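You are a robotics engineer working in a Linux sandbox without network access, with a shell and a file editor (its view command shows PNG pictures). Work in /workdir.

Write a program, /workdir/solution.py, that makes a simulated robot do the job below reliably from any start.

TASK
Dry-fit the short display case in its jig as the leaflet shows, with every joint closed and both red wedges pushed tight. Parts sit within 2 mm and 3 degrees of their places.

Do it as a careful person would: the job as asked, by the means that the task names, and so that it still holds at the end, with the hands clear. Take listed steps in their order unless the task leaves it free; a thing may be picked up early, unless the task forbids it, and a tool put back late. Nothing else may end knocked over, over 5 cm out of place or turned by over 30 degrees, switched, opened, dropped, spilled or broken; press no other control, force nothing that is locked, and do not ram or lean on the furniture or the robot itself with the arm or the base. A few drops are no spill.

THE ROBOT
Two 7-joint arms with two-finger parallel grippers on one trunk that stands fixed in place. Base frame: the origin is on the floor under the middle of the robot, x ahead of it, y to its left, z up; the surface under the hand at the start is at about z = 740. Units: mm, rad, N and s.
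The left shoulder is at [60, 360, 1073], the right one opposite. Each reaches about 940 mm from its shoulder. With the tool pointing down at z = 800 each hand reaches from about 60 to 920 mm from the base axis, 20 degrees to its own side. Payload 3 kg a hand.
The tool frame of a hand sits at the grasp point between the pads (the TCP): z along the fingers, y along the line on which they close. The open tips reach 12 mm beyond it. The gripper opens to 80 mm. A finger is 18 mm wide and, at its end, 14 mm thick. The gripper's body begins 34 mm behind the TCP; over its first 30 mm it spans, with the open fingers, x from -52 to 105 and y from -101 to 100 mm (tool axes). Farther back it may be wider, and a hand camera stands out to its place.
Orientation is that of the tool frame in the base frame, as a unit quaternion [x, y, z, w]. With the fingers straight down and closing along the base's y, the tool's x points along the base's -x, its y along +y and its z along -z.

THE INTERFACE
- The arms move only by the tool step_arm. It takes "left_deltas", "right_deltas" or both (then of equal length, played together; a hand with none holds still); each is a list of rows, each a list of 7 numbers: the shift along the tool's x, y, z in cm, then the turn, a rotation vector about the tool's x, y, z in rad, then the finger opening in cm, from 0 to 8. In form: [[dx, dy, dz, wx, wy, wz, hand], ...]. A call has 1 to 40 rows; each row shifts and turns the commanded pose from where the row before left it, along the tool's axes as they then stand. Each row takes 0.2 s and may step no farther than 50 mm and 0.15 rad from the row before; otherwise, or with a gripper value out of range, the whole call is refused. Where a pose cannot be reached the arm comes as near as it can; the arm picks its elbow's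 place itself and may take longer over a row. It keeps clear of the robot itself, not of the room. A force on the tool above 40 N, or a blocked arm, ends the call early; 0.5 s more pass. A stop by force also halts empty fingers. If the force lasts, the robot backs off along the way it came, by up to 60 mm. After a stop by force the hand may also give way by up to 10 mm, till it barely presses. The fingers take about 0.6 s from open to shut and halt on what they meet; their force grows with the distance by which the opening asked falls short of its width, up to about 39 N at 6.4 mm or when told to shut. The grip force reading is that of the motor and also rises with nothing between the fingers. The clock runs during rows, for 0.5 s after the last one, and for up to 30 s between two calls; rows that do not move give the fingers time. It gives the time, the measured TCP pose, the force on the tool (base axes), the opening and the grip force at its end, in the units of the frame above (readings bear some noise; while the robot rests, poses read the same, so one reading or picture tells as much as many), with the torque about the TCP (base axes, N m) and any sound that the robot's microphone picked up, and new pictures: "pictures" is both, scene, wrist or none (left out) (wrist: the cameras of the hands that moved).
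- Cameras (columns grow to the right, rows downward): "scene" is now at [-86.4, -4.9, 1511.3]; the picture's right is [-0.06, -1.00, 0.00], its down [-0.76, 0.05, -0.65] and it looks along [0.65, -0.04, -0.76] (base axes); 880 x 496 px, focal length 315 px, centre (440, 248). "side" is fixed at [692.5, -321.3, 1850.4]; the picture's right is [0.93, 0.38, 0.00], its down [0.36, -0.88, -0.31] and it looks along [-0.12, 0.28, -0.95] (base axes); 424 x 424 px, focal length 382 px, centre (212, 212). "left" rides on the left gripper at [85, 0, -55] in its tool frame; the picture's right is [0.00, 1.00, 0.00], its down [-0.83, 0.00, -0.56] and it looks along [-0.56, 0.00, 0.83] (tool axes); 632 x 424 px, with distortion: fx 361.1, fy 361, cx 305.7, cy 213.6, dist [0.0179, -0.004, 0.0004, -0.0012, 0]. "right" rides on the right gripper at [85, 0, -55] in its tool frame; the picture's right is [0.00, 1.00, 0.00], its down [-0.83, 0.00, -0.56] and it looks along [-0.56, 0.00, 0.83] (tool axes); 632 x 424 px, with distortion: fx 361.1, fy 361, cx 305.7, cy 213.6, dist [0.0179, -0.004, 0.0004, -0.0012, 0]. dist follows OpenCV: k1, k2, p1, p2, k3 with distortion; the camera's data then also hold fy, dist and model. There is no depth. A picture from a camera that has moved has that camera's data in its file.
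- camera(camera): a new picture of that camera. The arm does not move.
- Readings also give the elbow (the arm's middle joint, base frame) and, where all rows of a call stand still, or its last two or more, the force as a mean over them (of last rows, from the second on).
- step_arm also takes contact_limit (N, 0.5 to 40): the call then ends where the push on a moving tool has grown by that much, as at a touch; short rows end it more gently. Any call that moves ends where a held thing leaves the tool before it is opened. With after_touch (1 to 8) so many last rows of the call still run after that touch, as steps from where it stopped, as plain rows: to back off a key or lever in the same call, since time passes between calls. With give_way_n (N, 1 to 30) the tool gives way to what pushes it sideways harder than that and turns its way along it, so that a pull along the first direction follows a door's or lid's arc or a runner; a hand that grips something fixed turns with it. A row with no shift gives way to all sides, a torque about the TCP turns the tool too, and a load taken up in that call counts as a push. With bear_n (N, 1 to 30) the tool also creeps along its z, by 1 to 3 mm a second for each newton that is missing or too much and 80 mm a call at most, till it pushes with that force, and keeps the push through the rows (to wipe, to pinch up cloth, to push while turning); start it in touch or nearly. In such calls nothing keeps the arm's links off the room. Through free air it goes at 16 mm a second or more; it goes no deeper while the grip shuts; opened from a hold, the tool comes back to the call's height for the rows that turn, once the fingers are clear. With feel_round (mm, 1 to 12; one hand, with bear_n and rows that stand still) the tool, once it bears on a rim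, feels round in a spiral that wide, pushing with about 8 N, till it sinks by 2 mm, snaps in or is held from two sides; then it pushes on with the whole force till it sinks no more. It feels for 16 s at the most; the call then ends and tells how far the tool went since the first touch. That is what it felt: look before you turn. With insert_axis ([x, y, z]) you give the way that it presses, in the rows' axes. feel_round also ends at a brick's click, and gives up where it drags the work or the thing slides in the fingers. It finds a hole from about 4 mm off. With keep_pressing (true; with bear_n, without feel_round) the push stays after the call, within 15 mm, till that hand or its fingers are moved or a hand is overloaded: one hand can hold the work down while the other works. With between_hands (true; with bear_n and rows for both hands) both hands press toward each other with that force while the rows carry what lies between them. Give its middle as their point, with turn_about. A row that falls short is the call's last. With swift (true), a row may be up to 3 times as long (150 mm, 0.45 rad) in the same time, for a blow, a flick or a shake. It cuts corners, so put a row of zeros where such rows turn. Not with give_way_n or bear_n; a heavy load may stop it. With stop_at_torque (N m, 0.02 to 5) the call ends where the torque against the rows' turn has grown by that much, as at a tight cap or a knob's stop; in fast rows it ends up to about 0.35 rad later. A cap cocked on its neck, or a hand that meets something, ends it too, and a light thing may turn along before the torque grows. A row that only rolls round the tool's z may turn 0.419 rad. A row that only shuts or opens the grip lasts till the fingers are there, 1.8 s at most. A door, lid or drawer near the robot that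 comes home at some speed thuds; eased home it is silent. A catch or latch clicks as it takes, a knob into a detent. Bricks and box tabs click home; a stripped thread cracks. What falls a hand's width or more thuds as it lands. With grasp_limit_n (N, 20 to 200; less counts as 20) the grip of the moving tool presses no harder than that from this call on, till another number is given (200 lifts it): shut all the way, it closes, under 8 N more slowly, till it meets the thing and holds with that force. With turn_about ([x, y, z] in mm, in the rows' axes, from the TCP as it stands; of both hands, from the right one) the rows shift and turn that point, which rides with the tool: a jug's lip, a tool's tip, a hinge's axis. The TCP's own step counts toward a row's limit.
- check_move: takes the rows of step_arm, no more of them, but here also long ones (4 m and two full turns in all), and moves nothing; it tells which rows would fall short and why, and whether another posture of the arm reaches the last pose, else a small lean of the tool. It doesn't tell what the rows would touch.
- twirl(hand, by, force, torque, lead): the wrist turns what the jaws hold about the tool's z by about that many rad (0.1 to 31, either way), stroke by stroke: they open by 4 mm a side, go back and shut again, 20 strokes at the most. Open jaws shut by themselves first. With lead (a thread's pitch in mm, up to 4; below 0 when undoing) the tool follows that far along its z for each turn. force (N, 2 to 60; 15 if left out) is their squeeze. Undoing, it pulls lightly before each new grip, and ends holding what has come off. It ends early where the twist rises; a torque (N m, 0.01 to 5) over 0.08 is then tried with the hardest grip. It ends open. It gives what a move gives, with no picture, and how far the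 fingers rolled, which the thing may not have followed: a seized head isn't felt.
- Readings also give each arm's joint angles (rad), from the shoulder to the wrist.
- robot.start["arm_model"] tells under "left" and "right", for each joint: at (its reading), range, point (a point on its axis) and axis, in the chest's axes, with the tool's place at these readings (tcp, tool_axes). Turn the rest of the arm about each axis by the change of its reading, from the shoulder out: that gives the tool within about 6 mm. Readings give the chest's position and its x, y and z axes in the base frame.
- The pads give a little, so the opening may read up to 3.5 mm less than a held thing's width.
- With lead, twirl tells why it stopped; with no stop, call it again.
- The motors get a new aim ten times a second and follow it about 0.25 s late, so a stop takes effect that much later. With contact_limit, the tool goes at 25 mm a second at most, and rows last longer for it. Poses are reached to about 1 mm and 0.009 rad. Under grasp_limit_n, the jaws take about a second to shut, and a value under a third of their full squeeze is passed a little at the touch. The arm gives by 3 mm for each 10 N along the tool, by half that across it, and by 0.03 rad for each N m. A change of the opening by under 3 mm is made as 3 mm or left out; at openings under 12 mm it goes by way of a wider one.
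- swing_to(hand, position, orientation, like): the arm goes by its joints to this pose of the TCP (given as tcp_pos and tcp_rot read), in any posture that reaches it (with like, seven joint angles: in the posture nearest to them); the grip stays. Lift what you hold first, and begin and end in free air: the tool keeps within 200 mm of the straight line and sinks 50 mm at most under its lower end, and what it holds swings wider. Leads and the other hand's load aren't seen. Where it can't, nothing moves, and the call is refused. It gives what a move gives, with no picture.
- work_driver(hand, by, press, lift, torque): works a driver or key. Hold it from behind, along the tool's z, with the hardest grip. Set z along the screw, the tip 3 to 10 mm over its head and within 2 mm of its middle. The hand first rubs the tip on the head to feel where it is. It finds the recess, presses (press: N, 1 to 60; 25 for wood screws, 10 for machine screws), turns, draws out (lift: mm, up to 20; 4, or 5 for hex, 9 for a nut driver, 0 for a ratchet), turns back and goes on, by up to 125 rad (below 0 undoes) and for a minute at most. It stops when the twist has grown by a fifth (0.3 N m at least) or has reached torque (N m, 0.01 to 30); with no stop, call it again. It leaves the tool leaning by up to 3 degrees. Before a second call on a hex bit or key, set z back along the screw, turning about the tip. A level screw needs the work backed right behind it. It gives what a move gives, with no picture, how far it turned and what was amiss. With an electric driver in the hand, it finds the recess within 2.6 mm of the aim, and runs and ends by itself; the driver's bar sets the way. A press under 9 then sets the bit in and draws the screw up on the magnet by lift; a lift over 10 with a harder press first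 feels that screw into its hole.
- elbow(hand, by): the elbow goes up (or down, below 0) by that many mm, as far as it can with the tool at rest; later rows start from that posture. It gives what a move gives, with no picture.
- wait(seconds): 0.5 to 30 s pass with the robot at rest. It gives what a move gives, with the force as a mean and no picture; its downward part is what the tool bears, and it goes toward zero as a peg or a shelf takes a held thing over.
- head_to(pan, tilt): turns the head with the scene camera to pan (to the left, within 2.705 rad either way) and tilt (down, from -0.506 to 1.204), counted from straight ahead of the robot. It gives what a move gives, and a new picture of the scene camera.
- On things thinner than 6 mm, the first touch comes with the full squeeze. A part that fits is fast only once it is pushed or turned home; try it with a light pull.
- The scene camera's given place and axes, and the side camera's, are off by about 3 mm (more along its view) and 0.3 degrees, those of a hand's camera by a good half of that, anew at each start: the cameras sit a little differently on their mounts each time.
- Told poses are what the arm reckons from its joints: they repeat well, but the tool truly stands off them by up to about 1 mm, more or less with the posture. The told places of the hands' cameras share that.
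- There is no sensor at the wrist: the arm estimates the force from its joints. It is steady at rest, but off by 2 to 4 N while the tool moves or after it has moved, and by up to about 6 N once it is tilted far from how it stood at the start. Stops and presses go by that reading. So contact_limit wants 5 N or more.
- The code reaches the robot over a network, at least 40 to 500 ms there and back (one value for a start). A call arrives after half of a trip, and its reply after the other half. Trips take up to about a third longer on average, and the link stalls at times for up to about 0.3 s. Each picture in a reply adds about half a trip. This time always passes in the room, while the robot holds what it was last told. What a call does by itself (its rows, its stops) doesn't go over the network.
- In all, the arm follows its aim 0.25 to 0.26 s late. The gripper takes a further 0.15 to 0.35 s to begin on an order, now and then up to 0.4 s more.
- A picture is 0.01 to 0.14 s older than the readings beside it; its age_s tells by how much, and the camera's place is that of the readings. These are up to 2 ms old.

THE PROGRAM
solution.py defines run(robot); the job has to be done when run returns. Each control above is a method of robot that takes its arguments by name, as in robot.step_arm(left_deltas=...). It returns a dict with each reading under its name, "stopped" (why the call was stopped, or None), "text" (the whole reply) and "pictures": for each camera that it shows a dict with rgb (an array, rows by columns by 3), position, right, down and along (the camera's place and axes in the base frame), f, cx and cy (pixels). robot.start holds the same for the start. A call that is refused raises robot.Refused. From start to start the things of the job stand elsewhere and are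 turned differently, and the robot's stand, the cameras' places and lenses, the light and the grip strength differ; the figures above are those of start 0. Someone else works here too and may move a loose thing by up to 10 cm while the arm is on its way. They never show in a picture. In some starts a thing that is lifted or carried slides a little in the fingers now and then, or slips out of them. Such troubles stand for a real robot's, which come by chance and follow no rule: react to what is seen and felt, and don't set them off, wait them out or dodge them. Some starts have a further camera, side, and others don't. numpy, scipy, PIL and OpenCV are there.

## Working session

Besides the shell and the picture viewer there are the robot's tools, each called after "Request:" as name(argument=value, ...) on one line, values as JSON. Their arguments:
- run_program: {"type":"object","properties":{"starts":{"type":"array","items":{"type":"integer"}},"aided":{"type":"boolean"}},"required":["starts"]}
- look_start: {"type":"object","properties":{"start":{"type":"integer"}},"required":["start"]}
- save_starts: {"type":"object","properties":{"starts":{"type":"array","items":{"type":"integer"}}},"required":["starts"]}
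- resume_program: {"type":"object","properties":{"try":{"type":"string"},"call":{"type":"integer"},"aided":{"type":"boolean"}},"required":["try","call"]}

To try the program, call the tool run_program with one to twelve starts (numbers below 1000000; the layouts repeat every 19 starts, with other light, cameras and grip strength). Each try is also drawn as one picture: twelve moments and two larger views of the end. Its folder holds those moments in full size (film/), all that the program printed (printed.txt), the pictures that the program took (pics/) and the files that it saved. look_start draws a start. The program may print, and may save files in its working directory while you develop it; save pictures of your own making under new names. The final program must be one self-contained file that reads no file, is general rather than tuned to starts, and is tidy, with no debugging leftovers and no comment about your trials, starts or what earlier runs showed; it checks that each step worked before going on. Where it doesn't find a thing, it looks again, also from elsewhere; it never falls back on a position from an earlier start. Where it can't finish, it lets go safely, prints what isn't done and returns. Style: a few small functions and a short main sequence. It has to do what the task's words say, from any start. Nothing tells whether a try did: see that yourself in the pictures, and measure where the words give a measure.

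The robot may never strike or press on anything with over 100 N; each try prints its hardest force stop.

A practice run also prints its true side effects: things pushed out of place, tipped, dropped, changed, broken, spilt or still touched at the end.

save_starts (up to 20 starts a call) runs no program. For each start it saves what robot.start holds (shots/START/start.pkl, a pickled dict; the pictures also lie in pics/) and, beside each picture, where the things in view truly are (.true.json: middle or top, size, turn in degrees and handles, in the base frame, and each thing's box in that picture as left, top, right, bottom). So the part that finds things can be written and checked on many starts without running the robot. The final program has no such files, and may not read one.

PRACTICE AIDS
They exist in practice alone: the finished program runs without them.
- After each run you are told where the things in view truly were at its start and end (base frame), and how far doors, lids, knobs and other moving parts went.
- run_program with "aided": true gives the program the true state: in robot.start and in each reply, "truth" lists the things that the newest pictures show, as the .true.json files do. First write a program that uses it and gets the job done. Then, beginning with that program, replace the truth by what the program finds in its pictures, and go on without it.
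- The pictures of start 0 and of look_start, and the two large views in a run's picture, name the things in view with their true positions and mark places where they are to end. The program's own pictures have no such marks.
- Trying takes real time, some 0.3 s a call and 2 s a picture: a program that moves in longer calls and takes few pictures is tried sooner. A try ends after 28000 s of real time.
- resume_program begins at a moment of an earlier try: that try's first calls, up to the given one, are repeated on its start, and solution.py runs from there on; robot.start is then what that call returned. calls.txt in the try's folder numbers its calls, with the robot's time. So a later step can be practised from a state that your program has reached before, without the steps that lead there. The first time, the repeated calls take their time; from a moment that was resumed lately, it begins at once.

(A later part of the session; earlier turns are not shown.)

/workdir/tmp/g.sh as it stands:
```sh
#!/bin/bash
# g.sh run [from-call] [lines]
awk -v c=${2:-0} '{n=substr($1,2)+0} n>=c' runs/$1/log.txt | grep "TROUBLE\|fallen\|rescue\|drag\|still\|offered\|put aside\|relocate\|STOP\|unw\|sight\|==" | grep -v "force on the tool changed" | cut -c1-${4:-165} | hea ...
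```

Request:
run_program(starts=[104,105,106,107,108,109,110,111,112,113,114,115])

```text
start 104: the program ran to its end; ended at 1481 s after 630 calls; force stops 0; side effects: none; picture: runs/037_start104/film.png
truly, at the start (base frame, mm): grooved cherry side middle [781.0, -5.0, 766.0], turned -90.0 degrees; grooved cherry side middle [836.0, -123.0, 766.0], turned 88.0 degrees; cherry end piece middle [885.0, 276.0, 766.0], turned -7.0 degrees; red wedge middle [717.0, -292.0, 752.0], turned -90.0 degrees; cherry end piece middle [560.0, -219.0, 766.0], turned -100.0 degrees; red wedge middle [747.0, -461.0, 752.0], turned -173.0 degrees; walnut back board middle [561.0, 505.0, 759.0], turned -91.0 degrees; walnut back board middle [560.0, 427.0, 759.0], turned -91.0 degrees; walnut back board middle [559.0, 349.0, 759.0], turned -91.0 degrees; walnut back board middle [736.0, 502.0, 759.0], turned -91.0 degrees; walnut back board middle [735.0, 424.0, 759.0], turned -91.0 degrees; walnut back board middle [734.0, 346.0, 759.0], turned -91.0 degrees; short maple divider middle [593.0, -274.0, 769.0], turned -86.0 degrees; short maple divider middle [595.0, -304.0, 769.0], turned -86.0 degrees; short maple divider middle [598.0, -334.0, 769.0], turned -86.0 degrees; short maple divider middle [600.0, -364.0, 769.0], turned -86.0 degrees
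truly, at the end (base frame, mm): grooved cherry side middle [712.0, 11.0, 778.0], turned -90.0 degrees; grooved cherry side middle [568.0, 11.0, 778.0], turned 90.0 degrees; cherry end piece middle [640.0, -141.0, 778.0], turned -90.0 degrees; red wedge middle [539.0, 125.0, 764.0], turned -90.0 degrees; cherry end piece middle [640.0, 163.0, 778.0], turned 90.0 degrees; red wedge middle [539.0, -75.0, 764.0], turned -90.0 degrees; walnut back board middle [641.0, -60.0, 761.0], turned -90.0 degrees; walnut back board middle [641.0, 35.0, 761.0], turned -90.0 degrees; walnut back board middle [641.0, 130.0, 761.0], turned -90.0 degrees; walnut back board middle [641.0, -108.0, 761.0], turned -90.0 degrees; walnut back board middle [641.0, -12.0, 761.0], turned -90.0 degrees; walnut back board middle [641.0, 83.0, 761.0], turned -90.0 degrees; short maple divider middle [640.0, 119.0, 784.0], turned -90.0 degrees; short maple divider middle [641.0, 83.0, 784.0], turned 90.0 degrees; short maple divider middle [640.0, 47.0, 784.0], turned -90.0 degrees; short maple divider middle [641.0, 11.0, 784.0], turned -90.0 degrees
Trouble: dropped on purpose.
Trouble: dropped on purpose.

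start 105: the program ran to its end; ended at 1680 s after 656 calls; force stops 0; side effects: none; picture: runs/037_start105/film.png
truly, at the start (base frame, mm): grooved cherry side middle [723.0, 131.0, 766.0], turned -92.0 degrees; grooved cherry side middle [794.0, 125.0, 766.0], turned 96.0 degrees; cherry end piece middle [583.0, 337.0, 766.0], turned 87.0 degrees; red wedge middle [735.0, -197.0, 752.0], turned 3.0 degrees; cherry end piece middle [535.0, -109.0, 766.0], turned -88.0 degrees; red wedge middle [666.0, -377.0, 752.0], turned 28.0 degrees; walnut back board middle [530.0, 610.0, 759.0], turned -103.0 degrees; walnut back board middle [512.0, 534.0, 759.0], turned -103.0 degrees; walnut back board middle [495.0, 458.0, 759.0], turned -103.0 degrees; walnut back board middle [700.0, 571.0, 759.0], turned -103.0 degrees; walnut back board middle [683.0, 495.0, 759.0], turned -103.0 degrees; walnut back board middle [665.0, 419.0, 759.0], turned -103.0 degrees; short maple divider middle [510.0, -168.0, 769.0], turned -83.0 degrees; short maple divider middle [514.0, -198.0, 769.0], turned -83.0 degrees; short maple divider middle [518.0, -228.0, 769.0], turned -83.0 degrees; short maple divider middle [522.0, -258.0, 769.0], turned -83.0 degrees
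truly, at the end (base frame, mm): grooved cherry side middle [662.0, 110.0, 778.0], turned -90.0 degrees; grooved cherry side middle [518.0, 110.0, 778.0], turned 90.0 degrees; cherry end piece middle [590.0, 262.0, 778.0], turned 90.0 degrees; red wedge middle [489.0, 224.0, 764.0], turned -90.0 degrees; cherry end piece middle [590.0, -42.0, 778.0], turned -90.0 degrees; red wedge middle [489.0, 25.0, 764.0], turned -90.0 degrees; walnut back board middle [590.0, -8.0, 761.0], turned -90.0 degrees; walnut back board middle [590.0, 87.0, 761.0], turned -90.0 degrees; walnut back board middle [590.0, 183.0, 761.0], turned -90.0 degrees; walnut back board middle [590.0, 40.0, 761.0], turned -90.0 degrees; walnut back board middle [590.0, 135.0, 761.0], turned -90.0 degrees; walnut back board middle [591.0, 230.0, 761.0], turned -90.0 degrees; short maple divider middle [591.0, 218.0, 784.0], turned 90.0 degrees; short maple divider middle [591.0, 183.0, 784.0], turned -90.0 degrees; short maple divider middle [591.0, 146.0, 784.0], turned 90.0 degrees; short maple divider middle [591.0, 111.0, 784.0], turned -90.0 degrees
Trouble: dropped on purpose.
Trouble: the divider was not between the fingers.

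start 106: the program ran to its end; ended at 3896 s after 1522 calls; force stops 0; side effects: none; picture: runs/037_start106/film.png
truly, at the start (base frame, mm): grooved cherry side middle [830.0, -115.0, 766.0], turned -97.0 degrees; grooved cherry side middle [765.0, 83.0, 766.0], turned 91.0 degrees; cherry end piece middle [505.0, 284.0, 766.0], turned 92.0 degrees; red wedge middle [742.0, -181.0, 752.0], turned -73.0 degrees; cherry end piece middle [544.0, -180.0, 766.0], turned -96.0 degrees; red wedge middle [694.0, -332.0, 752.0], turned 19.0 degrees; walnut back board middle [586.0, 514.0, 759.0], turned -79.0 degrees; walnut back board middle [601.0, 438.0, 759.0], turned -79.0 degrees; walnut back board middle [616.0, 361.0, 759.0], turned -79.0 degrees; walnut back board middle [758.0, 548.0, 759.0], turned -79.0 degrees; walnut back board middle [773.0, 471.0, 759.0], turned -79.0 degrees; walnut back board middle [788.0, 395.0, 759.0], turned -79.0 degrees; short maple divider middle [537.0, -265.0, 769.0], turned -82.0 degrees; short maple divider middle [542.0, -294.0, 769.0], turned -82.0 degrees; short maple divider middle [546.0, -324.0, 769.0], turned -82.0 degrees; short maple divider middle [550.0, -354.0, 769.0], turned -82.0 degrees
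truly, at the end (base frame, mm): grooved cherry side middle [662.0, 61.0, 778.0], turned -90.0 degrees; grooved cherry side middle [518.0, 61.0, 778.0], turned 90.0 degrees; cherry end piece middle [590.0, 213.0, 778.0], turned 90.0 degrees; red wedge middle [489.0, 174.0, 764.0], turned -90.0 degrees; cherry end piece middle [590.0, -91.0, 778.0], turned -90.0 degrees; red wedge middle [489.0, -25.0, 764.0], turned -90.0 degrees; walnut back board middle [590.0, 38.0, 761.0], turned -90.0 degrees; walnut back board middle [590.0, 133.0, 761.0], turned -90.0 degrees; walnut back board middle [590.0, 180.0, 761.0], turned -90.0 degrees; walnut back board middle [590.0, -58.0, 761.0], turned -90.0 degrees; walnut back board middle [590.0, -10.0, 761.0], turned -90.0 degrees; walnut back board middle [590.0, 85.0, 761.0], turned -90.0 degrees; short maple divider middle [591.0, 169.0, 784.0], turned -90.0 degrees; short maple divider middle [591.0, 133.0, 784.0], turned -90.0 degrees; short maple divider middle [591.0, 97.0, 784.0], turned -90.0 degrees; short maple divider middle [591.0, 61.0, 784.0], turned -90.0 degrees
Trouble: a part slipped out of the right hand.
Trouble: a part slipped out of the left hand.
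Trouble: the left arm stopped on its way: stopped in row 1 (left hand): the held thing left the tool; the commanded pose is now the measured one.
Trouble: a part slipped out of the left hand.
Trouble: dropped on purpose.
Trouble: a part slipped out of the left hand.
Trouble: a part slipped out of the right hand.
Trouble: a joint of the side does not close.
Trouble: a joint of the side does not close.
Trouble: a joint of the side does not close.
Trouble: a joint of the side does not close.
Trouble: a joint of the side does not close.
Trouble: a joint of the side does not close.
Not done: closing the joints

start 107: the program ran to its end; ended at 1768 s after 707 calls; force stops 0; side effects: none; picture: runs/037_start107/film.png
truly, at the start (base frame, mm): grooved cherry side middle [786.0, 100.0, 766.0], turned 81.0 degrees; grooved cherry side middle [856.0, 367.0, 766.0], turned -91.0 degrees; cherry end piece middle [624.0, 346.0, 766.0], turned 89.0 degrees; red wedge middle [825.0, -158.0, 752.0], turned -14.0 degrees; cherry end piece middle [853.0, -269.0, 766.0], turned -139.0 degrees; red wedge middle [526.0, -252.0, 752.0], turned -149.0 degrees; walnut back board middle [569.0, 571.0, 759.0], turned -93.0 degrees; walnut back board middle [565.0, 493.0, 759.0], turned -93.0 degrees; walnut back board middle [561.0, 415.0, 759.0], turned -93.0 degrees; walnut back board middle [744.0, 563.0, 759.0], turned -93.0 degrees; walnut back board middle [740.0, 485.0, 759.0], turned -93.0 degrees; walnut back board middle [736.0, 407.0, 759.0], turned -93.0 degrees; short maple divider middle [667.0, -123.0, 769.0], turned -90.0 degrees; short maple divider middle [667.0, -153.0, 769.0], turned -90.0 degrees; short maple divider middle [667.0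, -183.0, 769.0], turned -90.0 degrees; short maple divider middle [667.0, -213.0, 769.0], turned -90.0 degrees
truly, at the end (base frame, mm): grooved cherry side middle [568.0, 110.0, 778.0], turned 90.0 degrees; grooved cherry side middle [712.0, 110.0, 778.0], turned -90.0 degrees; cherry end piece middle [640.0, 262.0, 778.0], turned 90.0 degrees; red wedge middle [539.0, 25.0, 764.0], turned -90.0 degrees; cherry end piece middle [640.0, -42.0, 778.0], turned -90.0 degrees; red wedge middle [539.0, 225.0, 764.0], turned -90.0 degrees; walnut back board middle [640.0, 39.0, 761.0], turned -90.0 degrees; walnut back board middle [640.0, 135.0, 761.0], turned -90.0 degrees; walnut back board middle [641.0, 230.0, 761.0], turned -90.0 degrees; walnut back board middle [640.0, -9.0, 761.0], turned -90.0 degrees; walnut back board middle [640.0, 87.0, 761.0], turned -90.0 degrees; walnut back board middle [640.0, 182.0, 761.0], turned -90.0 degrees; short maple divider middle [641.0, 218.0, 784.0], turned -90.0 degrees; short maple divider middle [641.0, 182.0, 784.0], turned -90.0 degrees; short maple divider middle [641.0, 147.0, 784.0], turned 90.0 degrees; short maple divider middle [641.0, 110.0, 784.0], turned -90.0 degrees
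Trouble: a part slipped out of the left hand.
Trouble: dropped on purpose.
Trouble: dropped on purpose.

start 108: the program ran to its end; ended at 1407 s after 583 calls; force stops 0; side effects: none; picture: runs/037_start108/film.png
truly, at the start (base frame, mm): grooved cherry side middle [729.0, -58.0, 766.0], turned -93.0 degrees; grooved cherry side middle [777.0, 35.0, 766.0], turned 90.0 degrees; cherry end piece middle [525.0, 300.0, 766.0], turned 85.0 degrees; red wedge middle [832.0, -254.0, 752.0], turned 110.0 degrees; cherry end piece middle [803.0, -363.0, 766.0], turned -85.0 degrees; red wedge middle [701.0, -489.0, 752.0], turned 0.0 degrees; walnut back board middle [591.0, 562.0, 759.0], turned -96.0 degrees; walnut back board middle [584.0, 485.0, 759.0], turned -96.0 degrees; walnut back board middle [576.0, 407.0, 759.0], turned -96.0 degrees; walnut back board middle [765.0, 545.0, 759.0], turned -96.0 degrees; walnut back board middle [758.0, 467.0, 759.0], turned -96.0 degrees; walnut back board middle [750.0, 390.0, 759.0], turned -96.0 degrees; short maple divider middle [526.0, -274.0, 769.0], turned -76.0 degrees; short maple divider middle [533.0, -303.0, 769.0], turned -76.0 degrees; short maple divider middle [541.0, -332.0, 769.0], turned -76.0 degrees; short maple divider middle [548.0, -361.0, 769.0], turned -76.0 degrees
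truly, at the end (base frame, mm): grooved cherry side middle [662.0, 60.0, 778.0], turned -90.0 degrees; grooved cherry side middle [518.0, 60.0, 778.0], turned 90.0 degrees; cherry end piece middle [590.0, 212.0, 778.0], turned 90.0 degrees; red wedge middle [489.0, -25.0, 764.0], turned -90.0 degrees; cherry end piece middle [590.0, -92.0, 778.0], turned -90.0 degrees; red wedge middle [489.0, 175.0, 764.0], turned -90.0 degrees; walnut back board middle [590.0, -11.0, 761.0], turned -90.0 degrees; walnut back board middle [590.0, 85.0, 761.0], turned -90.0 degrees; walnut back board middle [591.0, 180.0, 761.0], turned -90.0 degrees; walnut back board middle [590.0, -58.0, 761.0], turned -90.0 degrees; walnut back board middle [590.0, 37.0, 761.0], turned -90.0 degrees; walnut back board middle [591.0, 133.0, 761.0], turned -90.0 degrees; short maple divider middle [591.0, 169.0, 784.0], turned -90.0 degrees; short maple divider middle [591.0, 133.0, 784.0], turned -90.0 degrees; short maple divider middle [591.0, 97.0, 784.0], turned -90.0 degrees; short maple divider middle [590.0, 61.0, 784.0], turned -90.0 degrees
Trouble: dropped on purpose.

start 109: the program ran to its end; ended at 2276 s after 883 calls; force stops 0; side effects: none; picture: runs/037_start109/film.png
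truly, at the start (base frame, mm): grooved cherry side middle [726.0, 78.0, 766.0], turned -90.0 degrees; grooved cherry side middle [773.0, 47.0, 766.0], turned -93.0 degrees; cherry end piece middle [731.0, 287.0, 766.0], turned 86.0 degrees; red wedge middle [723.0, -193.0, 752.0], turned 22.0 degrees; cherry end piece middle [690.0, -457.0, 766.0], turned 14.0 degrees; red wedge middle [839.0, -234.0, 752.0], turned -98.0 degrees; walnut back board middle [585.0, 547.0, 759.0], turned -95.0 degrees; walnut back board middle [578.0, 469.0, 759.0], turned -95.0 degrees; walnut back board middle [571.0, 391.0, 759.0], turned -95.0 degrees; walnut back board middle [759.0, 531.0, 759.0], turned -95.0 degrees; walnut back board middle [752.0, 453.0, 759.0], turned -95.0 degrees; walnut back board middle [745.0, 376.0, 759.0], turned -95.0 degrees; short maple divider middle [518.0, -280.0, 769.0], turned -75.0 degrees; short maple divider middle [526.0, -309.0, 769.0], turned -75.0 degrees; short maple divider middle [534.0, -338.0, 769.0], turned -75.0 degrees; short maple divider middle [541.0, -367.0, 769.0], turned -75.0 degrees
truly, at the end (base frame, mm): grooved cherry side middle [662.0, 61.0, 778.0], turned -90.0 degrees; grooved cherry side middle [518.0, 61.0, 778.0], turned 90.0 degrees; cherry end piece middle [590.0, 213.0, 778.0], turned 90.0 degrees; red wedge middle [489.0, 175.0, 764.0], turned -90.0 degrees; cherry end piece middle [590.0, -91.0, 778.0], turned -90.0 degrees; red wedge middle [489.0, -25.0, 764.0], turned -90.0 degrees; walnut back board middle [590.0, -10.0, 761.0], turned -90.0 degrees; walnut back board middle [590.0, 86.0, 761.0], turned -90.0 degrees; walnut back board middle [591.0, 181.0, 761.0], turned -90.0 degrees; walnut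 back board middle [590.0, -59.0, 761.0], turned -90.0 degrees; walnut back board middle [590.0, 38.0, 761.0], turned -90.0 degrees; walnut back board middle [590.0, 133.0, 761.0], turned -90.0 degrees; short maple divider middle [591.0, 169.0, 784.0], turned -90.0 degrees; short maple divider middle [591.0, 133.0, 784.0], turned -90.0 degrees; short maple divider middle [591.0, 97.0, 784.0], turned 90.0 degrees; short maple divider middle [591.0, 61.0, 784.0], turned -90.0 degrees
Trouble: dropped on purpose.
Trouble: a part slipped out of the right hand.
Trouble: dropped on purpose.
Trouble: dropped on purpose.
Trouble: dropped on purpose.
Trouble: a part slipped out of the left hand.

start 110: the program ran to its end; ended at 2360 s after 967 calls; force stops 0; side effects: none; picture: runs/037_start110/film.png
truly, at the start (base frame, mm): grooved cherry side middle [429.0, -33.0, 766.0], turned -92.0 degrees; grooved cherry side middle [784.0, -14.0, 766.0], turned 93.0 degrees; cherry end piece middle [617.0, 334.0, 766.0], turned 94.0 degrees; red wedge middle [740.0, -238.0, 752.0], turned 136.0 degrees; cherry end piece middle [556.0, -138.0, 766.0], turned -85.0 degrees; red wedge middle [713.0, -366.0, 752.0], turned -87.0 degrees; walnut back board middle [573.0, 616.0, 759.0], turned -105.0 degrees; walnut back board middle [553.0, 541.0, 759.0], turned -105.0 degrees; walnut back board middle [533.0, 465.0, 759.0], turned -105.0 degrees; walnut back board middle [742.0, 572.0, 759.0], turned -105.0 degrees; walnut back board middle [722.0, 496.0, 759.0], turned -105.0 degrees; walnut back board middle [702.0, 421.0, 759.0], turned -105.0 degrees; short maple divider middle [546.0, -185.0, 769.0], turned -87.0 degrees; short maple divider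 middle [547.0, -215.0, 769.0], turned -87.0 degrees; short maple divider middle [549.0, -245.0, 769.0], turned -87.0 degrees; short maple divider middle [550.0, -274.0, 769.0], turned -87.0 degrees
truly, at the end (base frame, mm): grooved cherry side middle [662.0, 110.0, 778.0], turned -90.0 degrees; grooved cherry side middle [518.0, 110.0, 778.0], turned 90.0 degrees; cherry end piece middle [590.0, 262.0, 778.0], turned 90.0 degrees; red wedge middle [489.0, 25.0, 764.0], turned -90.0 degrees; cherry end piece middle [590.0, -42.0, 778.0], turned -90.0 degrees; red wedge middle [489.0, 224.0, 764.0], turned -90.0 degrees; walnut back board middle [591.0, 39.0, 761.0], turned -90.0 degrees; walnut back board middle [591.0, 135.0, 761.0], turned -90.0 degrees; walnut back board middle [591.0, 230.0, 761.0], turned -90.0 degrees; walnut back board middle [591.0, 87.0, 761.0], turned -90.0 degrees; walnut back board middle [591.0, 182.0, 761.0], turned -90.0 degrees; walnut back board middle [591.0, -9.0, 761.0], turned -90.0 degrees; short maple divider middle [590.0, 218.0, 784.0], turned -90.0 degrees; short maple divider middle [590.0, 182.0, 784.0], turned 90.0 degrees; short maple divider middle [591.0, 146.0, 784.0], turned -90.0 degrees; short maple divider middle [591.0, 110.0, 784.0], turned 90.0 degrees
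Trouble: a part slipped out of the left hand.
Trouble: dropped on purpose.
Trouble: dropped on purpose.
Trouble: dropped on purpose.
Trouble: dropped on purpose.
Trouble: the divider is no longer where it was.
Trouble: the divider is no longer where it was.
Trouble: the divider is no longer where it was.
Trouble: the divider is no longer where it was.

start 111: the program ran to its end; ended at 1919 s after 698 calls; force stops 0; side effects: none; picture: runs/037_start111/film.png
truly, at the start (base frame, mm): grooved cherry side middle [685.0, 178.0, 766.0], turned -85.0 degrees; grooved cherry side middle [758.0, 151.0, 766.0], turned 89.0 degrees; cherry end piece middle [480.0, 384.0, 766.0], turned 89.0 degrees; red wedge middle [676.0, -222.0, 752.0], turned 162.0 degrees; cherry end piece middle [491.0, -59.0, 766.0], turned -89.0 degrees; red wedge middle [665.0, -106.0, 752.0], turned 175.0 degrees; walnut back board middle [528.0, 609.0, 759.0], turned -90.0 degrees; walnut back board middle [529.0, 531.0, 759.0], turned -90.0 degrees; walnut back board middle [529.0, 453.0, 759.0], turned -90.0 degrees; walnut back board middle [703.0, 610.0, 759.0], turned -90.0 degrees; walnut back board middle [704.0, 532.0, 759.0], turned -90.0 degrees; walnut back board middle [704.0, 454.0, 759.0], turned -90.0 degrees; short maple divider middle [498.0, -164.0, 769.0], turned -105.0 degrees; short maple divider middle [490.0, -193.0, 769.0], turned -105.0 degrees; short maple divider middle [483.0, -222.0, 769.0], turned -105.0 degrees; short maple divider middle [475.0, -251.0, 769.0], turned -105.0 degrees
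truly, at the end (base frame, mm): grooved cherry side middle [612.0, 160.0, 778.0], turned -90.0 degrees; grooved cherry side middle [468.0, 160.0, 778.0], turned 90.0 degrees; cherry end piece middle [540.0, 312.0, 778.0], turned 90.0 degrees; red wedge middle [439.0, 76.0, 764.0], turned -90.0 degrees; cherry end piece middle [540.0, 8.0, 778.0], turned -90.0 degrees; red wedge middle [439.0, 275.0, 764.0], turned -90.0 degrees; walnut back board middle [540.0, 89.0, 761.0], turned -90.0 degrees; walnut back board middle [541.0, 185.0, 761.0], turned -90.0 degrees; walnut back board middle [541.0, 280.0, 761.0], turned -90.0 degrees; walnut back board middle [540.0, 41.0, 761.0], turned -90.0 degrees; walnut back board middle [541.0, 137.0, 761.0], turned -90.0 degrees; walnut back board middle [541.0, 232.0, 761.0], turned -90.0 degrees; short maple divider middle [541.0, 269.0, 784.0], turned -90.0 degrees; short maple divider middle [541.0, 52.0, 784.0], turned 90.0 degrees; short maple divider middle [540.0, 232.0, 784.0], turned 90.0 degrees; short maple divider middle [540.0, 196.0, 784.0], turned 90.0 degrees
Trouble: dropped on purpose.
Trouble: dropped on purpose.

start 112: the program ran to its end; ended at 1959 s after 803 calls; force stops 0; side effects: none; picture: runs/037_start112/film.png
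truly, at the start (base frame, mm): grooved cherry side middle [779.0, -11.0, 766.0], turned -95.0 degrees; grooved cherry side middle [829.0, -5.0, 766.0], turned 89.0 degrees; cherry end piece middle [741.0, 237.0, 766.0], turned -98.0 degrees; red wedge middle [828.0, -277.0, 752.0], turned -106.0 degrees; cherry end piece middle [617.0, -229.0, 766.0], turned -89.0 degrees; red wedge middle [747.0, -303.0, 752.0], turned -77.0 degrees; walnut back board middle [556.0, 474.0, 759.0], turned -79.0 degrees; walnut back board middle [571.0, 397.0, 759.0], turned -79.0 degrees; walnut back board middle [586.0, 321.0, 759.0], turned -79.0 degrees; walnut back board middle [727.0, 508.0, 759.0], turned -79.0 degrees; walnut back board middle [742.0, 432.0, 759.0], turned -79.0 degrees; walnut back board middle [758.0, 355.0, 759.0], turned -79.0 degrees; short maple divider middle [587.0, -275.0, 769.0], turned -92.0 degrees; short maple divider middle [586.0, -305.0, 769.0], turned -92.0 degrees; short maple divider middle [586.0, -335.0, 769.0], turned -92.0 degrees; short maple divider middle [585.0, -365.0, 769.0], turned -92.0 degrees
truly, at the end (base frame, mm): grooved cherry side middle [712.0, 10.0, 778.0], turned -90.0 degrees; grooved cherry side middle [568.0, 10.0, 778.0], turned 90.0 degrees; cherry end piece middle [640.0, -142.0, 778.0], turned -90.0 degrees; red wedge middle [539.0, -75.0, 764.0], turned -90.0 degrees; cherry end piece middle [640.0, 162.0, 778.0], turned 90.0 degrees; red wedge middle [539.0, 125.0, 764.0], turned -90.0 degrees; walnut back board middle [641.0, -61.0, 761.0], turned -90.0 degrees; walnut back board middle [641.0, 35.0, 761.0], turned -90.0 degrees; walnut back board middle [641.0, 130.0, 761.0], turned -90.0 degrees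; walnut back board middle [641.0, -109.0, 761.0], turned -90.0 degrees; walnut back board middle [641.0, -13.0, 761.0], turned -90.0 degrees; walnut back board middle [641.0, 83.0, 761.0], turned -90.0 degrees; short maple divider middle [640.0, 119.0, 784.0], turned 90.0 degrees; short maple divider middle [640.0, 83.0, 784.0], turned -90.0 degrees; short maple divider middle [641.0, 47.0, 784.0], turned -90.0 degrees; short maple divider middle [641.0, 11.0, 784.0], turned -90.0 degrees
Trouble: dropped on purpose.
Trouble: the wedge was not between the fingers.
Trouble: dropped on purpose.
Trouble: dropped on purpose.

start 113: the program ran to its end; ended at 2223 s after 827 calls; force stops 0; side effects: none; picture: runs/037_start113/film.png
truly, at the start (base frame, mm): grooved cherry side middle [674.0, 161.0, 766.0], turned -98.0 degrees; grooved cherry side middle [734.0, 69.0, 766.0], turned 91.0 degrees; cherry end piece middle [534.0, 337.0, 766.0], turned 94.0 degrees; red wedge middle [770.0, -212.0, 752.0], turned 2.0 degrees; cherry end piece middle [563.0, -112.0, 766.0], turned -95.0 degrees; red wedge middle [545.0, -462.0, 752.0], turned 84.0 degrees; walnut back board middle [479.0, 609.0, 759.0], turned -92.0 degrees; walnut back board middle [476.0, 531.0, 759.0], turned -92.0 degrees; walnut back board middle [473.0, 453.0, 759.0], turned -92.0 degrees; walnut back board middle [653.0, 603.0, 759.0], turned -92.0 degrees; walnut back board middle [651.0, 525.0, 759.0], turned -92.0 degrees; walnut back board middle [648.0, 447.0, 759.0], turned -92.0 degrees; short maple divider middle [603.0, -186.0, 769.0], turned -79.0 degrees; short maple divider middle [608.0, -215.0, 769.0], turned -79.0 degrees; short maple divider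 middle [614.0, -245.0, 769.0], turned -79.0 degrees; short maple divider middle [619.0, -274.0, 769.0], turned -79.0 degrees
truly, at the end (base frame, mm): grooved cherry side middle [612.0, 111.0, 778.0], turned -90.0 degrees; grooved cherry side middle [468.0, 111.0, 778.0], turned 90.0 degrees; cherry end piece middle [540.0, -41.0, 778.0], turned -90.0 degrees; red wedge middle [439.0, 225.0, 764.0], turned -90.0 degrees; cherry end piece middle [540.0, 263.0, 778.0], turned 90.0 degrees; red wedge middle [439.0, 25.0, 764.0], turned -90.0 degrees; walnut back board middle [540.0, 39.0, 761.0], turned -90.0 degrees; walnut back board middle [540.0, 135.0, 761.0], turned -90.0 degrees; walnut back board middle [541.0, 231.0, 761.0], turned -90.0 degrees; walnut back board middle [540.0, -8.0, 761.0], turned -90.0 degrees; walnut back board middle [540.0, 87.0, 761.0], turned -90.0 degrees; walnut back board middle [540.0, 183.0, 761.0], turned -90.0 degrees; short maple divider middle [541.0, 219.0, 784.0], turned 90.0 degrees; short maple divider middle [540.0, 183.0, 784.0], turned -90.0 degrees; short maple divider middle [540.0, 147.0, 784.0], turned -90.0 degrees; short maple divider middle [540.0, 111.0, 784.0], turned -90.0 degrees
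Trouble: a part slipped out of the left hand.
Trouble: dropped on purpose.
Trouble: a part slipped out of the left hand.
Trouble: dropped on purpose.

start 114: the program ran to its end; ended at 1973 s after 752 calls; force stops 0; side effects: none; picture: runs/037_start114/film.png
truly, at the start (base frame, mm): grooved cherry side middle [683.0, 10.0, 766.0], turned -90.0 degrees; grooved cherry side middle [730.0, 99.0, 766.0], turned 91.0 degrees; cherry end piece middle [494.0, 235.0, 766.0], turned 88.0 degrees; red wedge middle [684.0, -254.0, 752.0], turned 79.0 degrees; cherry end piece middle [521.0, -242.0, 766.0], turned -95.0 degrees; red wedge middle [743.0, -370.0, 752.0], turned 157.0 degrees; walnut back board middle [552.0, 496.0, 759.0], turned -98.0 degrees; walnut back board middle [541.0, 419.0, 759.0], turned -98.0 degrees; walnut back board middle [530.0, 342.0, 759.0], turned -98.0 degrees; walnut back board middle [725.0, 472.0, 759.0], turned -98.0 degrees; walnut back board middle [714.0, 395.0, 759.0], turned -98.0 degrees; walnut back board middle [703.0, 318.0, 759.0], turned -98.0 degrees; short maple divider middle [521.0, -304.0, 769.0], turned -99.0 degrees; short maple divider middle [516.0, -334.0, 769.0], turned -99.0 degrees; short maple divider middle [512.0, -363.0, 769.0], turned -99.0 degrees; short maple divider middle [507.0, -393.0, 769.0], turned -99.0 degrees
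truly, at the end (base frame, mm): grooved cherry side middle [612.0, 11.0, 778.0], turned -90.0 degrees; grooved cherry side middle [468.0, 11.0, 778.0], turned 90.0 degrees; cherry end piece middle [540.0, 163.0, 778.0], turned 90.0 degrees; red wedge middle [439.0, -75.0, 764.0], turned -90.0 degrees; cherry end piece middle [540.0, -141.0, 778.0], turned -90.0 degrees; red wedge middle [439.0, 125.0, 764.0], turned -90.0 degrees; walnut back board middle [541.0, -61.0, 761.0], turned -90.0 degrees; walnut back board middle [541.0, 35.0, 761.0], turned -90.0 degrees; walnut back board middle [540.0, 131.0, 761.0], turned -90.0 degrees; walnut back board middle [540.0, -109.0, 761.0], turned -90.0 degrees; walnut back board middle [541.0, -13.0, 761.0], turned -90.0 degrees; walnut back board middle [540.0, 83.0, 761.0], turned -90.0 degrees; short maple divider middle [541.0, 119.0, 784.0], turned -90.0 degrees; short maple divider middle [541.0, 83.0, 784.0], turned -90.0 degrees; short maple divider middle [541.0, 47.0, 784.0], turned -90.0 degrees; short maple divider middle [541.0, 11.0, 784.0], turned -90.0 degrees
Trouble: dropped on purpose.
Trouble: the right arm stopped on its way: out of reach.
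Trouble: dropped on purpose.
Trouble: dropped on purpose.

start 115: the program ran to its end; ended at 3909 s after 1168 calls; force stops 0; side effects: none; picture: runs/037_start115/film.png
truly, at the start (base frame, mm): grooved cherry side middle [695.0, 129.0, 766.0], turned -81.0 degrees; grooved cherry side middle [735.0, -268.0, 766.0], turned -84.0 degrees; cherry end piece middle [515.0, 284.0, 766.0], turned 95.0 degrees; red wedge middle [389.0, -248.0, 752.0], turned 90.0 degrees; cherry end piece middle [466.0, -155.0, 766.0], turned -89.0 degrees; red wedge middle [619.0, -307.0, 752.0], turned 100.0 degrees; walnut back board middle [513.0, 540.0, 759.0], turned -97.0 degrees; walnut back board middle [504.0, 463.0, 759.0], turned -97.0 degrees; walnut back board middle [495.0, 385.0, 759.0], turned -97.0 degrees; walnut back board middle [687.0, 520.0, 759.0], turned -97.0 degrees; walnut back board middle [678.0, 443.0, 759.0], turned -97.0 degrees; walnut back board middle [669.0, 365.0, 759.0], turned -97.0 degrees; short maple divider middle [508.0, -213.0, 769.0], turned -91.0 degrees; short maple divider middle [507.0, -243.0, 769.0], turned -91.0 degrees; short maple divider middle [507.0, -273.0, 769.0], turned -91.0 degrees; short maple divider middle [507.0, -303.0, 769.0], turned -91.0 degrees
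truly, at the end (base frame, mm): grooved cherry side middle [612.0, 61.0, 778.0], turned -90.0 degrees; grooved cherry side middle [468.0, 61.0, 778.0], turned 90.0 degrees; cherry end piece middle [540.0, 213.0, 778.0], turned 90.0 degrees; red wedge middle [389.0, -248.0, 752.0], turned 90.0 degrees; cherry end piece middle [540.0, -91.0, 778.0], turned -90.0 degrees; red wedge middle [444.0, 133.0, 773.0], turned -84.0 degrees; walnut back board middle [541.0, -10.0, 761.0], turned -90.0 degrees; walnut back board middle [541.0, 85.0, 761.0], turned -90.0 degrees; walnut back board middle [541.0, 180.0, 761.0], turned -90.0 degrees; walnut back board middle [541.0, -59.0, 761.0], turned -90.0 degrees; walnut back board middle [541.0, 38.0, 761.0], turned -90.0 degrees; walnut back board middle [541.0, 133.0, 761.0], turned -90.0 degrees; short maple divider middle [508.0, -213.0, 769.0], turned -91.0 degrees; short maple divider middle [507.0, -243.0, 769.0], turned -91.0 degrees; short maple divider middle [507.0, -273.0, 769.0], turned -91.0 degrees; short maple divider middle [507.0, -303.0, 769.0], turned -91.0 degrees
Trouble: dropped on purpose.
Trouble: a part slipped out of the right hand.
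Trouble: dropped on purpose.
Trouble: no wedge can be brought to its place.
Trouble: no wedge can be brought to its place.
Trouble: no wedge can be brought to its place.
Trouble: no wedge can be brought to its place.
Not done: the wedges, the dividers
```

```bash
cd /workdir; grep -n "TROUBLE\|== " runs/037_start106/log.txt | cut -c1-110 | tail -14; n=$(grep -n "== 19\|== 18" runs/037_start106/log.txt | head -1 | cut -d: -f1); awk '/TROUBLE a joint/{exit} {print}' runs/037_start106/log.txt | tail -62 | grep -v "anchor\|STOP\|measured divider" | cut -c1-140 | tail -42
```

```text
418:c881 TROUBLE a part slipped out of the right hand [('divider', '(578.73,-199.67,816.45 yaw 3.44 tilt 0.25,
425:c924 == 17 the dividers t = 2329.5
431:c928 == 18 the dividers t = 2333.9
511:c1053 TROUBLE a joint of the side does not close []
512:c1084 == 18 the dividers t = 2759.0
568:c1146 TROUBLE a joint of the side does not close []
569:c1177 == 18 the dividers t = 2984.2
628:c1241 TROUBLE a joint of the side does not close []
630:c1272 == 18 the dividers t = 3226.1
689:c1334 TROUBLE a joint of the side does not close []
690:c1365 == 18 the dividers t = 3463.4
748:c1427 TROUBLE a joint of the side does not close []
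750:c1458 == 18 the dividers t = 3696.7
809:c1520 TROUBLE a joint of the side does not close []
c983   lead True [ 0.14 -0.72 -0.2 ] -0.16 0.18 -0.09] [-0.3 -3.6  0.2]
c984   lead True [ 0.1   0.52 -0.06] -0.03 -0.31 -0.01] [-1.  -1.8  0.2]
c985   lead True [-0.01  0.45  0.04] -0.03 -0.31 -0.01] [ 0.9 -1.1  0.8]
c986   lead True [0.29 0.61 2.64] 0.08 0.03 -0.01] [-1.9 -0.8  6.9]
c989   unwind right [ 1.96  0.76 -2.5   2.61  0.45  1.22 -0.86] [ 378.6 -519.4 1078.8]
c990   unwound [-0.17 -0.62 -0.26  2.62 -0.17  1.14 -0.32] [ 380.4 -520.  1080.1] None
c995   measured side (72.72,0.45,-0.73 yaw -90.08 tilt 0.22,0.32) 0.71
c995   measured side (-75.57,0.56,0.47 yaw 89.99 tilt 0.07,4.62) 0.96
c995   measured wedge (-100.47,114.28,-1.09 yaw -90.01 tilt 0.24,0.38) 0.97
c995   measured wedge (-100.44,-85.52,-0.68 yaw -90.10 tilt -0.30,0.35) 0.98
c997   measured wedge (-100.22,114.32,-1.10 yaw -89.80 tilt 0.21,0.41) 0.98
c1000   push wedge 1 False 114.32 -> 115.33 of 126 [-0.4 -1.7  0.9] right
c1002   measured wedge (-100.10,114.79,-1.13 yaw -90.06 tilt 0.21,0.43) 0.89
c1004   measured wedge (-100.24,-85.15,-0.90 yaw -89.89 tilt -0.20,0.39) 1.0
c1007   push wedge 1 False -85.15 -> -84.1 of -74 [ 0.5 -2.6  0.7] right
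c1009   measured wedge (-100.11,-84.34,-0.97 yaw -89.83 tilt -0.17,0.43) 0.95
c1013   measured side (72.78,0.47,-0.79 yaw -90.13 tilt 0.29,0.28) 0.75
c1013   measured end (0.64,152.29,-0.14 yaw -0.09 tilt 0.20,0.09) 0.93
c1013   measured end (0.63,-151.51,-0.24 yaw -180.00 tilt -0.07,0.29) 0.94
c1013   measured side (-75.66,0.46,0.63 yaw 90.00 tilt 0.05,4.86) 0.93
c1013   measured wedge (-100.41,114.65,-1.18 yaw -90.00 tilt 0.26,0.43) 0.93
c1013   measured wedge (-100.33,-84.78,-0.93 yaw -90.07 tilt -0.21,0.42) 1.0
c1018   push side 0 True -75.66 -> -71.37 of -66.5 [-13.7  -3.3   4.5] right
c1023   measured side (72.71,0.52,-0.76 yaw -90.03 tilt 0.20,0.20) 0.69
c1023   measured end (0.66,152.39,-0.09 yaw -0.08 tilt 0.22,0.16) 0.88
c1023   measured end (0.72,-151.49,-0.15 yaw -180.00 tilt -0.05,0.28) 0.9
c1023   measured side (-75.67,0.54,0.76 yaw 89.99 tilt 0.05,4.91) 0.96
c1028   push side 0 True -75.67 -> -71.54 of -66.5 [-13.3  -3.8   3.5] right
c1033   measured side (72.69,0.61,-0.84 yaw -90.02 tilt 0.14,0.15) 0.71
c1033   measured end (0.67,152.51,-0.08 yaw -0.10 tilt 0.23,0.27) 0.89
c1033   measured end (0.62,-151.46,-0.10 yaw 180.00 tilt -0.04,0.27) 0.92
c1033   measured side (-75.73,0.62,0.82 yaw 90.00 tilt 0.07,4.97) 0.96
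c1038   push side 0 True -75.73 -> -71.87 of -66.5 [-13.6  -2.5   4.8] right
c1043   measured side (72.67,0.50,-0.70 yaw -90.01 tilt 0.13,0.20) 0.69
c1043   measured end (0.71,152.55,-0.06 yaw -0.10 tilt 0.23,0.36) 0.9
c1043   measured end (0.61,-151.36,0.00 yaw -180.00 tilt -0.05,0.24) 0.91
c1043   measured side (-75.61,0.63,0.89 yaw 89.98 tilt 0.10,4.87) 0.96
c1048   push side 0 True -75.61 -> -71.36 of -66.5 [-12.7  -2.2   1.9] right
c1053   measured side (72.60,0.57,-0.69 yaw -90.01 tilt 0.11,0.08) 0.72
c1053   measured end (0.78,152.61,0.00 yaw -0.11 tilt 0.24,0.43) 0.88
c1053   measured end (0.66,-151.37,0.01 yaw 179.99 tilt -0.02,0.22) 0.87
c1053   measured side (-75.75,0.69,0.92 yaw 89.97 tilt 0.12,4.99) 0.96
```

```bash
cd /workdir && c=$(grep "TROUBLE" runs/037_start115/log.txt | sed -n 3p | cut -d' ' -f1 | tr -d c); echo $c; tmp/g.sh 037_start115 $c 45 175
```

```text
441
c441 TROUBLE dropped on purpose [('wedge', '(410.76,61.86,820.50 yaw -97.27 tilt -0.08,0.64)', 42.9)]
c468   still there? wedge False (410.76,61.86,820.50 yaw -97.27 tilt -0.08,0.64) 0.15 6.7
c481   fallen wedge (451.02,42.00,767.57 yaw 12.97 tilt 7.88,56.75) 0.86
c485 == 10 the wedges t = 1190.8
c485 drag wedge left True 40 8 (451.02,42.00,767.91 yaw 12.97 tilt 7.88,56.75) [-5.56 31.51  0.  ] (438.57,42.36,802.02 yaw -79.94 tilt 3.89,0.40)
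c488   dragged [-6.07 38.04 -1.32] [ 1.7 -2.   5.4]
c501 drag wedge left False 18 5 (446.65,73.21,767.99 yaw 12.86 tilt 8.03,56.73) [-2.81 15.75  0.  ] (441.14,15.00,789.43 yaw 10.12 tilt 16.93,0.00)
c504   dragged [-3.94 20.    0.67] [ 0.3 -1.4  0.1]
c517   still there? wedge False (443.88,88.69,767.99 yaw 12.86 tilt 8.03,56.73) 0.44 7.2
c529   fallen wedge (423.12,87.79,771.87 yaw -88.72 tilt 0.25,-57.25) 0.94
c529 drag wedge left False 0 4 (423.11,87.79,773.56 yaw -88.72 tilt 0.00,-57.30) [  7.3  -55.52   0.  ] (427.54,145.76,784.76 yaw 7.49 tilt 0.00,0.00)
c532   dragged [  7.86 -60.06  -0.66] [-1.  -0.6  0.2]
c536   unwind left [-2.54  1.    2.27  2.57 -0.71  1.41  0.17] [ 379.8  519.8 1080.3]
c537   unwound [-0.3  -0.61 -0.15  2.62 -0.09  1.13 -0.39] [ 380.2  519.8 1079.4] None
c548   still there? wedge False (430.43,32.19,773.56 yaw -88.72 tilt 0.00,-57.30) 0.94 2.1
c548 drag wedge left True 40 8 (430.60,30.63,773.57 yaw -160.59 tilt 0.00,-57.30) [-4.18 31.73  0.  ] (442.16,34.38,802.19 yaw -82.49 tilt 4.01,0.00)
c551   dragged [-4.66 40.02 -3.89] [-0.8 -0.2 -0.2]
c564   still there? wedge False (426.38,62.65,773.57 yaw -160.59 tilt 0.00,-57.30) 0.55 14.6
c576   fallen wedge (431.08,35.21,772.65 yaw -111.23 tilt 0.48,-57.29) 0.96
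c576 drag wedge left True 40 8 (431.08,35.21,773.57 yaw -111.23 tilt 0.00,-57.30) [-2.23 15.84  0.  ] (442.60,39.05,802.19 yaw 8.00 tilt 0.00,-4.01)
c579   dragged [-2.1  21.85 -0.99] [ 0.2 -5.1  5.8]
c583   unwind left [-2.56  0.98  2.27  2.57 -0.7   1.39  0.15] [ 381.   520.5 1078.9]
c584   unwound [-0.3  -0.61 -0.15  2.63 -0.09  1.12 -0.38] [ 379.9  520.  1080.1] None
c595   still there? wedge False (429.14,49.02,773.57 yaw -111.23 tilt 0.00,-57.30) 0.95 8.9
c595 drag wedge left True 40 8 (428.94,57.73,773.56 yaw -167.49 tilt 0.00,-57.30) [-2.23 15.84  0.  ] (440.47,61.57,802.19 yaw -82.01 tilt 4.01,0.00)
c598   dragged [-3.17 23.33 -2.89] [-0.4 -1.7  4.7]
c611   still there? wedge False (426.78,73.12,773.56 yaw -167.49 tilt 0.00,-57.30) 0.96 4.7
c611 drag wedge left True 40 8 (428.91,69.13,773.56 yaw -166.45 tilt 0.00,-57.30) [-2.26 15.84  0.  ] (440.43,73.00,802.18 yaw -81.88 tilt 4.01,0.00)
c614   dragged [-3.73 24.2  -4.28] [-0.3 -2.3  0.2]
c627   still there? wedge False (426.58,85.45,773.56 yaw -166.45 tilt 0.00,-57.30) 0.94 14.0
c627 drag wedge left False 0 4 (429.20,71.82,773.56 yaw -163.33 tilt 0.00,-57.30) [  2.3  -15.83   0.  ] (432.84,129.85,784.76 yaw 8.27 tilt 0.00,0.00)
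c630   dragged [  2.66 -20.45   0.44] [ 2.3 -1.6 -0.4]
c634   unwind left [-2.55  0.99  2.28  2.57 -0.71  1.4   0.16] [ 379.8  519.8 1080.6]
c635   unwound [-0.3  -0.61 -0.15  2.62 -0.09  1.12 -0.38] [ 380.4  520.  1079.3] None
c646 TROUBLE no wedge can be brought to its place []
c676 == 10 the wedges t = 1924.8
c676 drag wedge left True 40 8 (431.30,54.46,773.57 yaw 167.94 tilt 0.00,-57.30) [-2.29 15.84  0.  ] (442.81,58.35,802.19 yaw 8.23 tilt -0.00,-4.01)
c680   dragged [-2.41 22.35 -0.79] [-1.7 -3.   7. ]
c693   still there? wedge False (429.23,68.79,773.57 yaw 167.94 tilt 0.00,-57.30) 0.89 9.3
c693 drag wedge left False 0 4 (428.04,78.01,773.56 yaw -40.48 tilt -0.00,-57.30) [  2.27 -15.84   0.  ] (431.80,136.03,784.76 yaw 8.15 tilt 0.00,0.00)
c696   dragged [  3.   -20.13   0.04] [ 0.5  0.1 -0.1]
c709   still there? wedge False (430.29,62.32,773.56 yaw -40.48 tilt -0.00,-57.30) 0.91 2.2
c709 drag wedge left True 40 8 (431.17,60.70,773.56 yaw -164.14 tilt 0.00,-57.30) [-2.29 15.84  0.  ] (442.68,64.59,802.19 yaw 8.22 tilt 0.00,-4.01)
c712   dragged [-2.38 21.81 -0.89] [ 1.4 -3.4  8.5]
c716   unwind left [-2.55  0.99  2.27  2.57 -0.71  1.39  0.15] [ 381.4  519.8 1079.3]
```

```bash
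cd /workdir && grep "measured side (-7\|still there? side\|fallen side\|settled" runs/037_start106/log.txt | cut -c1-120 | head -24; echo; c=$(grep "no longer" runs/037_start110/log.txt | head -1 | cut -d' ' -f1 | tr -d c); tmp/g.sh 037_start110 $((c-75)) 26 170; echo; grep -B7 "out of reach \[" runs/037_start114/log.txt | cut -c1-200
```

```text
c74   still there? side False (842.76,-118.27,765.48 yaw -96.56 tilt 0.23,16.86) 0.31 26.0
c86   fallen side (816.88,-117.62,748.17 yaw 110.46 tilt 0.03,-57.30) 0.89
c86   settled (816.88,-117.62,748.61 yaw 110.46 tilt 0.00,-57.30)
c130   still there? side False (768.18,-89.46,748.61 yaw 110.46 tilt 0.00,-57.30) 0.1 11.7
c143   fallen side (730.25,-118.51,748.40 yaw 83.12 tilt 0.14,-57.29) 0.85
c143   settled (730.25,-118.51,748.60 yaw 83.12 tilt 0.00,-57.30)
c294   settled (649.91,-193.86,740.60 yaw -81.24 tilt -0.00,0.00)
c441   settled (740.35,434.72,755.40 yaw -159.15 tilt -0.00,-0.00)
c524   still there? side False (553.55,119.59,816.14 yaw 113.92 tilt 0.12,-0.13) 0.17 0.9
c537   fallen side (614.40,173.84,811.73 yaw -167.08 tilt -0.08,-57.30) 0.9
c537   settled (614.40,173.84,812.36 yaw -167.08 tilt -0.00,-57.30)
c601   still there? side False (610.36,36.71,816.79 yaw 90.40 tilt -0.10,-0.08) 0.18 9.4
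c614   fallen side (680.87,28.05,811.69 yaw 166.68 tilt -0.09,-57.30) 0.91
c614   settled (680.87,28.05,812.69 yaw 166.68 tilt -0.00,-57.30)
c676   measured side (-71.83,0.47,-0.11 yaw 89.99 tilt -0.03,0.25) 0.94
c753   measured side (-71.27,0.48,0.12 yaw 90.09 tilt 0.03,0.03) 0.9
c775   measured side (-71.61,0.51,0.12 yaw 90.02 tilt 0.05,0.32) 0.88
c801   measured side (-72.45,0.49,-0.04 yaw 90.04 tilt 0.01,1.11) 0.84
c825   measured side (-73.00,0.41,0.07 yaw 90.05 tilt -0.01,1.78) 0.83
c849   measured side (-74.10,0.40,0.09 yaw 90.04 tilt -0.02,2.79) 0.82
c873   measured side (-74.88,0.49,0.24 yaw 89.97 tilt 0.02,3.66) 0.88
c920   settled (566.51,-162.51,743.59 yaw 176.70 tilt -0.12,-57.05)
c928   measured side (-75.01,0.53,0.37 yaw 89.96 tilt 0.07,3.95) 0.96
c995   measured side (-75.57,0.56,0.47 yaw 89.99 tilt 0.07,4.62) 0.96

c666 == 15 the dividers t = 1625.3
c668 sight divider right 4 (f0 x0 z34 p0 t0 o14 yaw 3) (550.06,-274.42,749.01 yaw 2.96 tilt 0.02,0.13) 0.97 moved [-0.05 -0.06 0.21 0.15 -0.01 0.16]
c674 TROUBLE dropped on purpose [('divider', '(590.43,110.83,816.21 yaw -0.11 tilt 0.14,-0.11)', 11.0)]
c701   still there? divider False (590.43,110.83,816.21 yaw -0.11 tilt 0.14,-0.11) 0.57 4.0
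c714   fallen divider (595.82,110.47,763.93 yaw -179.83 tilt 0.02,-0.06) 0.94
c715   unwind left [ 2.    0.74 -2.54  2.61  0.42  1.21 -0.83] [ 378.8  519.8 1080. ]
c716   unwound [ 0.05 -0.68 -0.46  2.62 -0.31  1.17 -0.19] [ 379.9  520.  1080.4] None
c721 == 15 the dividers t = 1785.4
c724 sight divider right 0 (f0 x0 z34 p0 t0 o14 yaw -180) (590.24,109.94,764.25 yaw -179.73 tilt -0.00,-0.00) 0.6 moved [5.59 0.49 0.07 -0.00 0.00 0.10]
c724 TROUBLE the divider is no longer where it was []
c755 == 15 the dividers t = 1855.0
c757 sight divider right 0 (f0 x0 z34 p0 t0 o14 yaw -180) (607.86,109.72,764.21 yaw -179.72 tilt 0.00,0.20) 0.6 moved [-18.00 0.29 0.04 0.20 -0.00 0.23]
c757 TROUBLE the divider is no longer where it was []
c784   still there? divider False (607.86,109.72,764.21 yaw -179.72 tilt 0.00,0.20) 0.86 7.4
c788 == 15 the dividers t = 1926.2
c790 sight divider right 0 (f0 x0 z34 p0 t0 o14 yaw -180) (600.20,110.01,764.23 yaw -179.59 tilt -0.00,0.01) 0.52 moved [0.34 0.02 0.05 0.01 0.00 0.38]
c790 TROUBLE the divider is no longer where it was []
c792   unwind right [-2.56  0.98  2.27  2.57 -0.7   1.4   0.15] [ 380.  -520.2 1079.5]
c793   unwound [-0.19 -0.62 -0.24  2.62 -0.16  1.14 -0.33] [ 380. -520. 1080.] None
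c823 == 15 the dividers t = 1999.2
c825 sight divider right 0 (f0 x0 z34 p0 t0 o14 yaw -180) (600.31,109.95,764.23 yaw -179.55 tilt -0.00,0.01) 0.52 moved [-1.20 -0.01 0.05 0.01 0.00 0.32]
c825 TROUBLE the divider is no longer where it was []
c853   still there? divider False (600.31,109.95,764.23 yaw -179.55 tilt -0.00,0.01) 0.87 10.4
c857 == 15 the dividers t = 2074.4
c859 sight divider right 0 (f0 x0 z34 p0 t0 o14 yaw -180) (590.01,109.78,764.21 yaw -179.63 tilt -0.01,0.18) 0.63 moved [-0.04 0.14 0.04 0.18 0.01 0.30]
c881 == 16 the dividers t = 2142.0

c125   gripped 15.9 [-0.6  0.8 -0.6] [0.69 -0.45 -0.66 -0.10 0.00 -0.22]
c127 put aside end (675.40,17.14,740.00 yaw 89.66 tilt 0.00,0.00)
c130   gauge 0.98 [0.18 0.57 0.25 0.05 -0.04 0.09] (-56.54,0.44,43.87 yaw 0.09 tilt -0.04,0.05)
c131   lead True [ 0.54  0.4  -0.37] -0.05 -0.04 -0.24] [-0.9  0.3  0.3]
c132   lead True [0.4  0.61 2.23] 0.03 -0.44 -0.16] [-0.8  0.   3.5]
c137 sight end right 2 (f0 x0 z43 p0 t0 o26 yaw 90) (675.82,17.41,740.33 yaw 89.58 tilt -0.04,0.01) 0.91 moved [0.28 -0.42 0.33 0.01 0.04 -0.08]
c138   STOP right hand out of reach, approached as far as the arm can: row 3 (row 3: joint 1 at its end (1 is at the shoul [-2.  -0.3  1.1] [676.5  11.6 877.1]
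c138 TROUBLE the right arm stopped on its way: out of reach []
```

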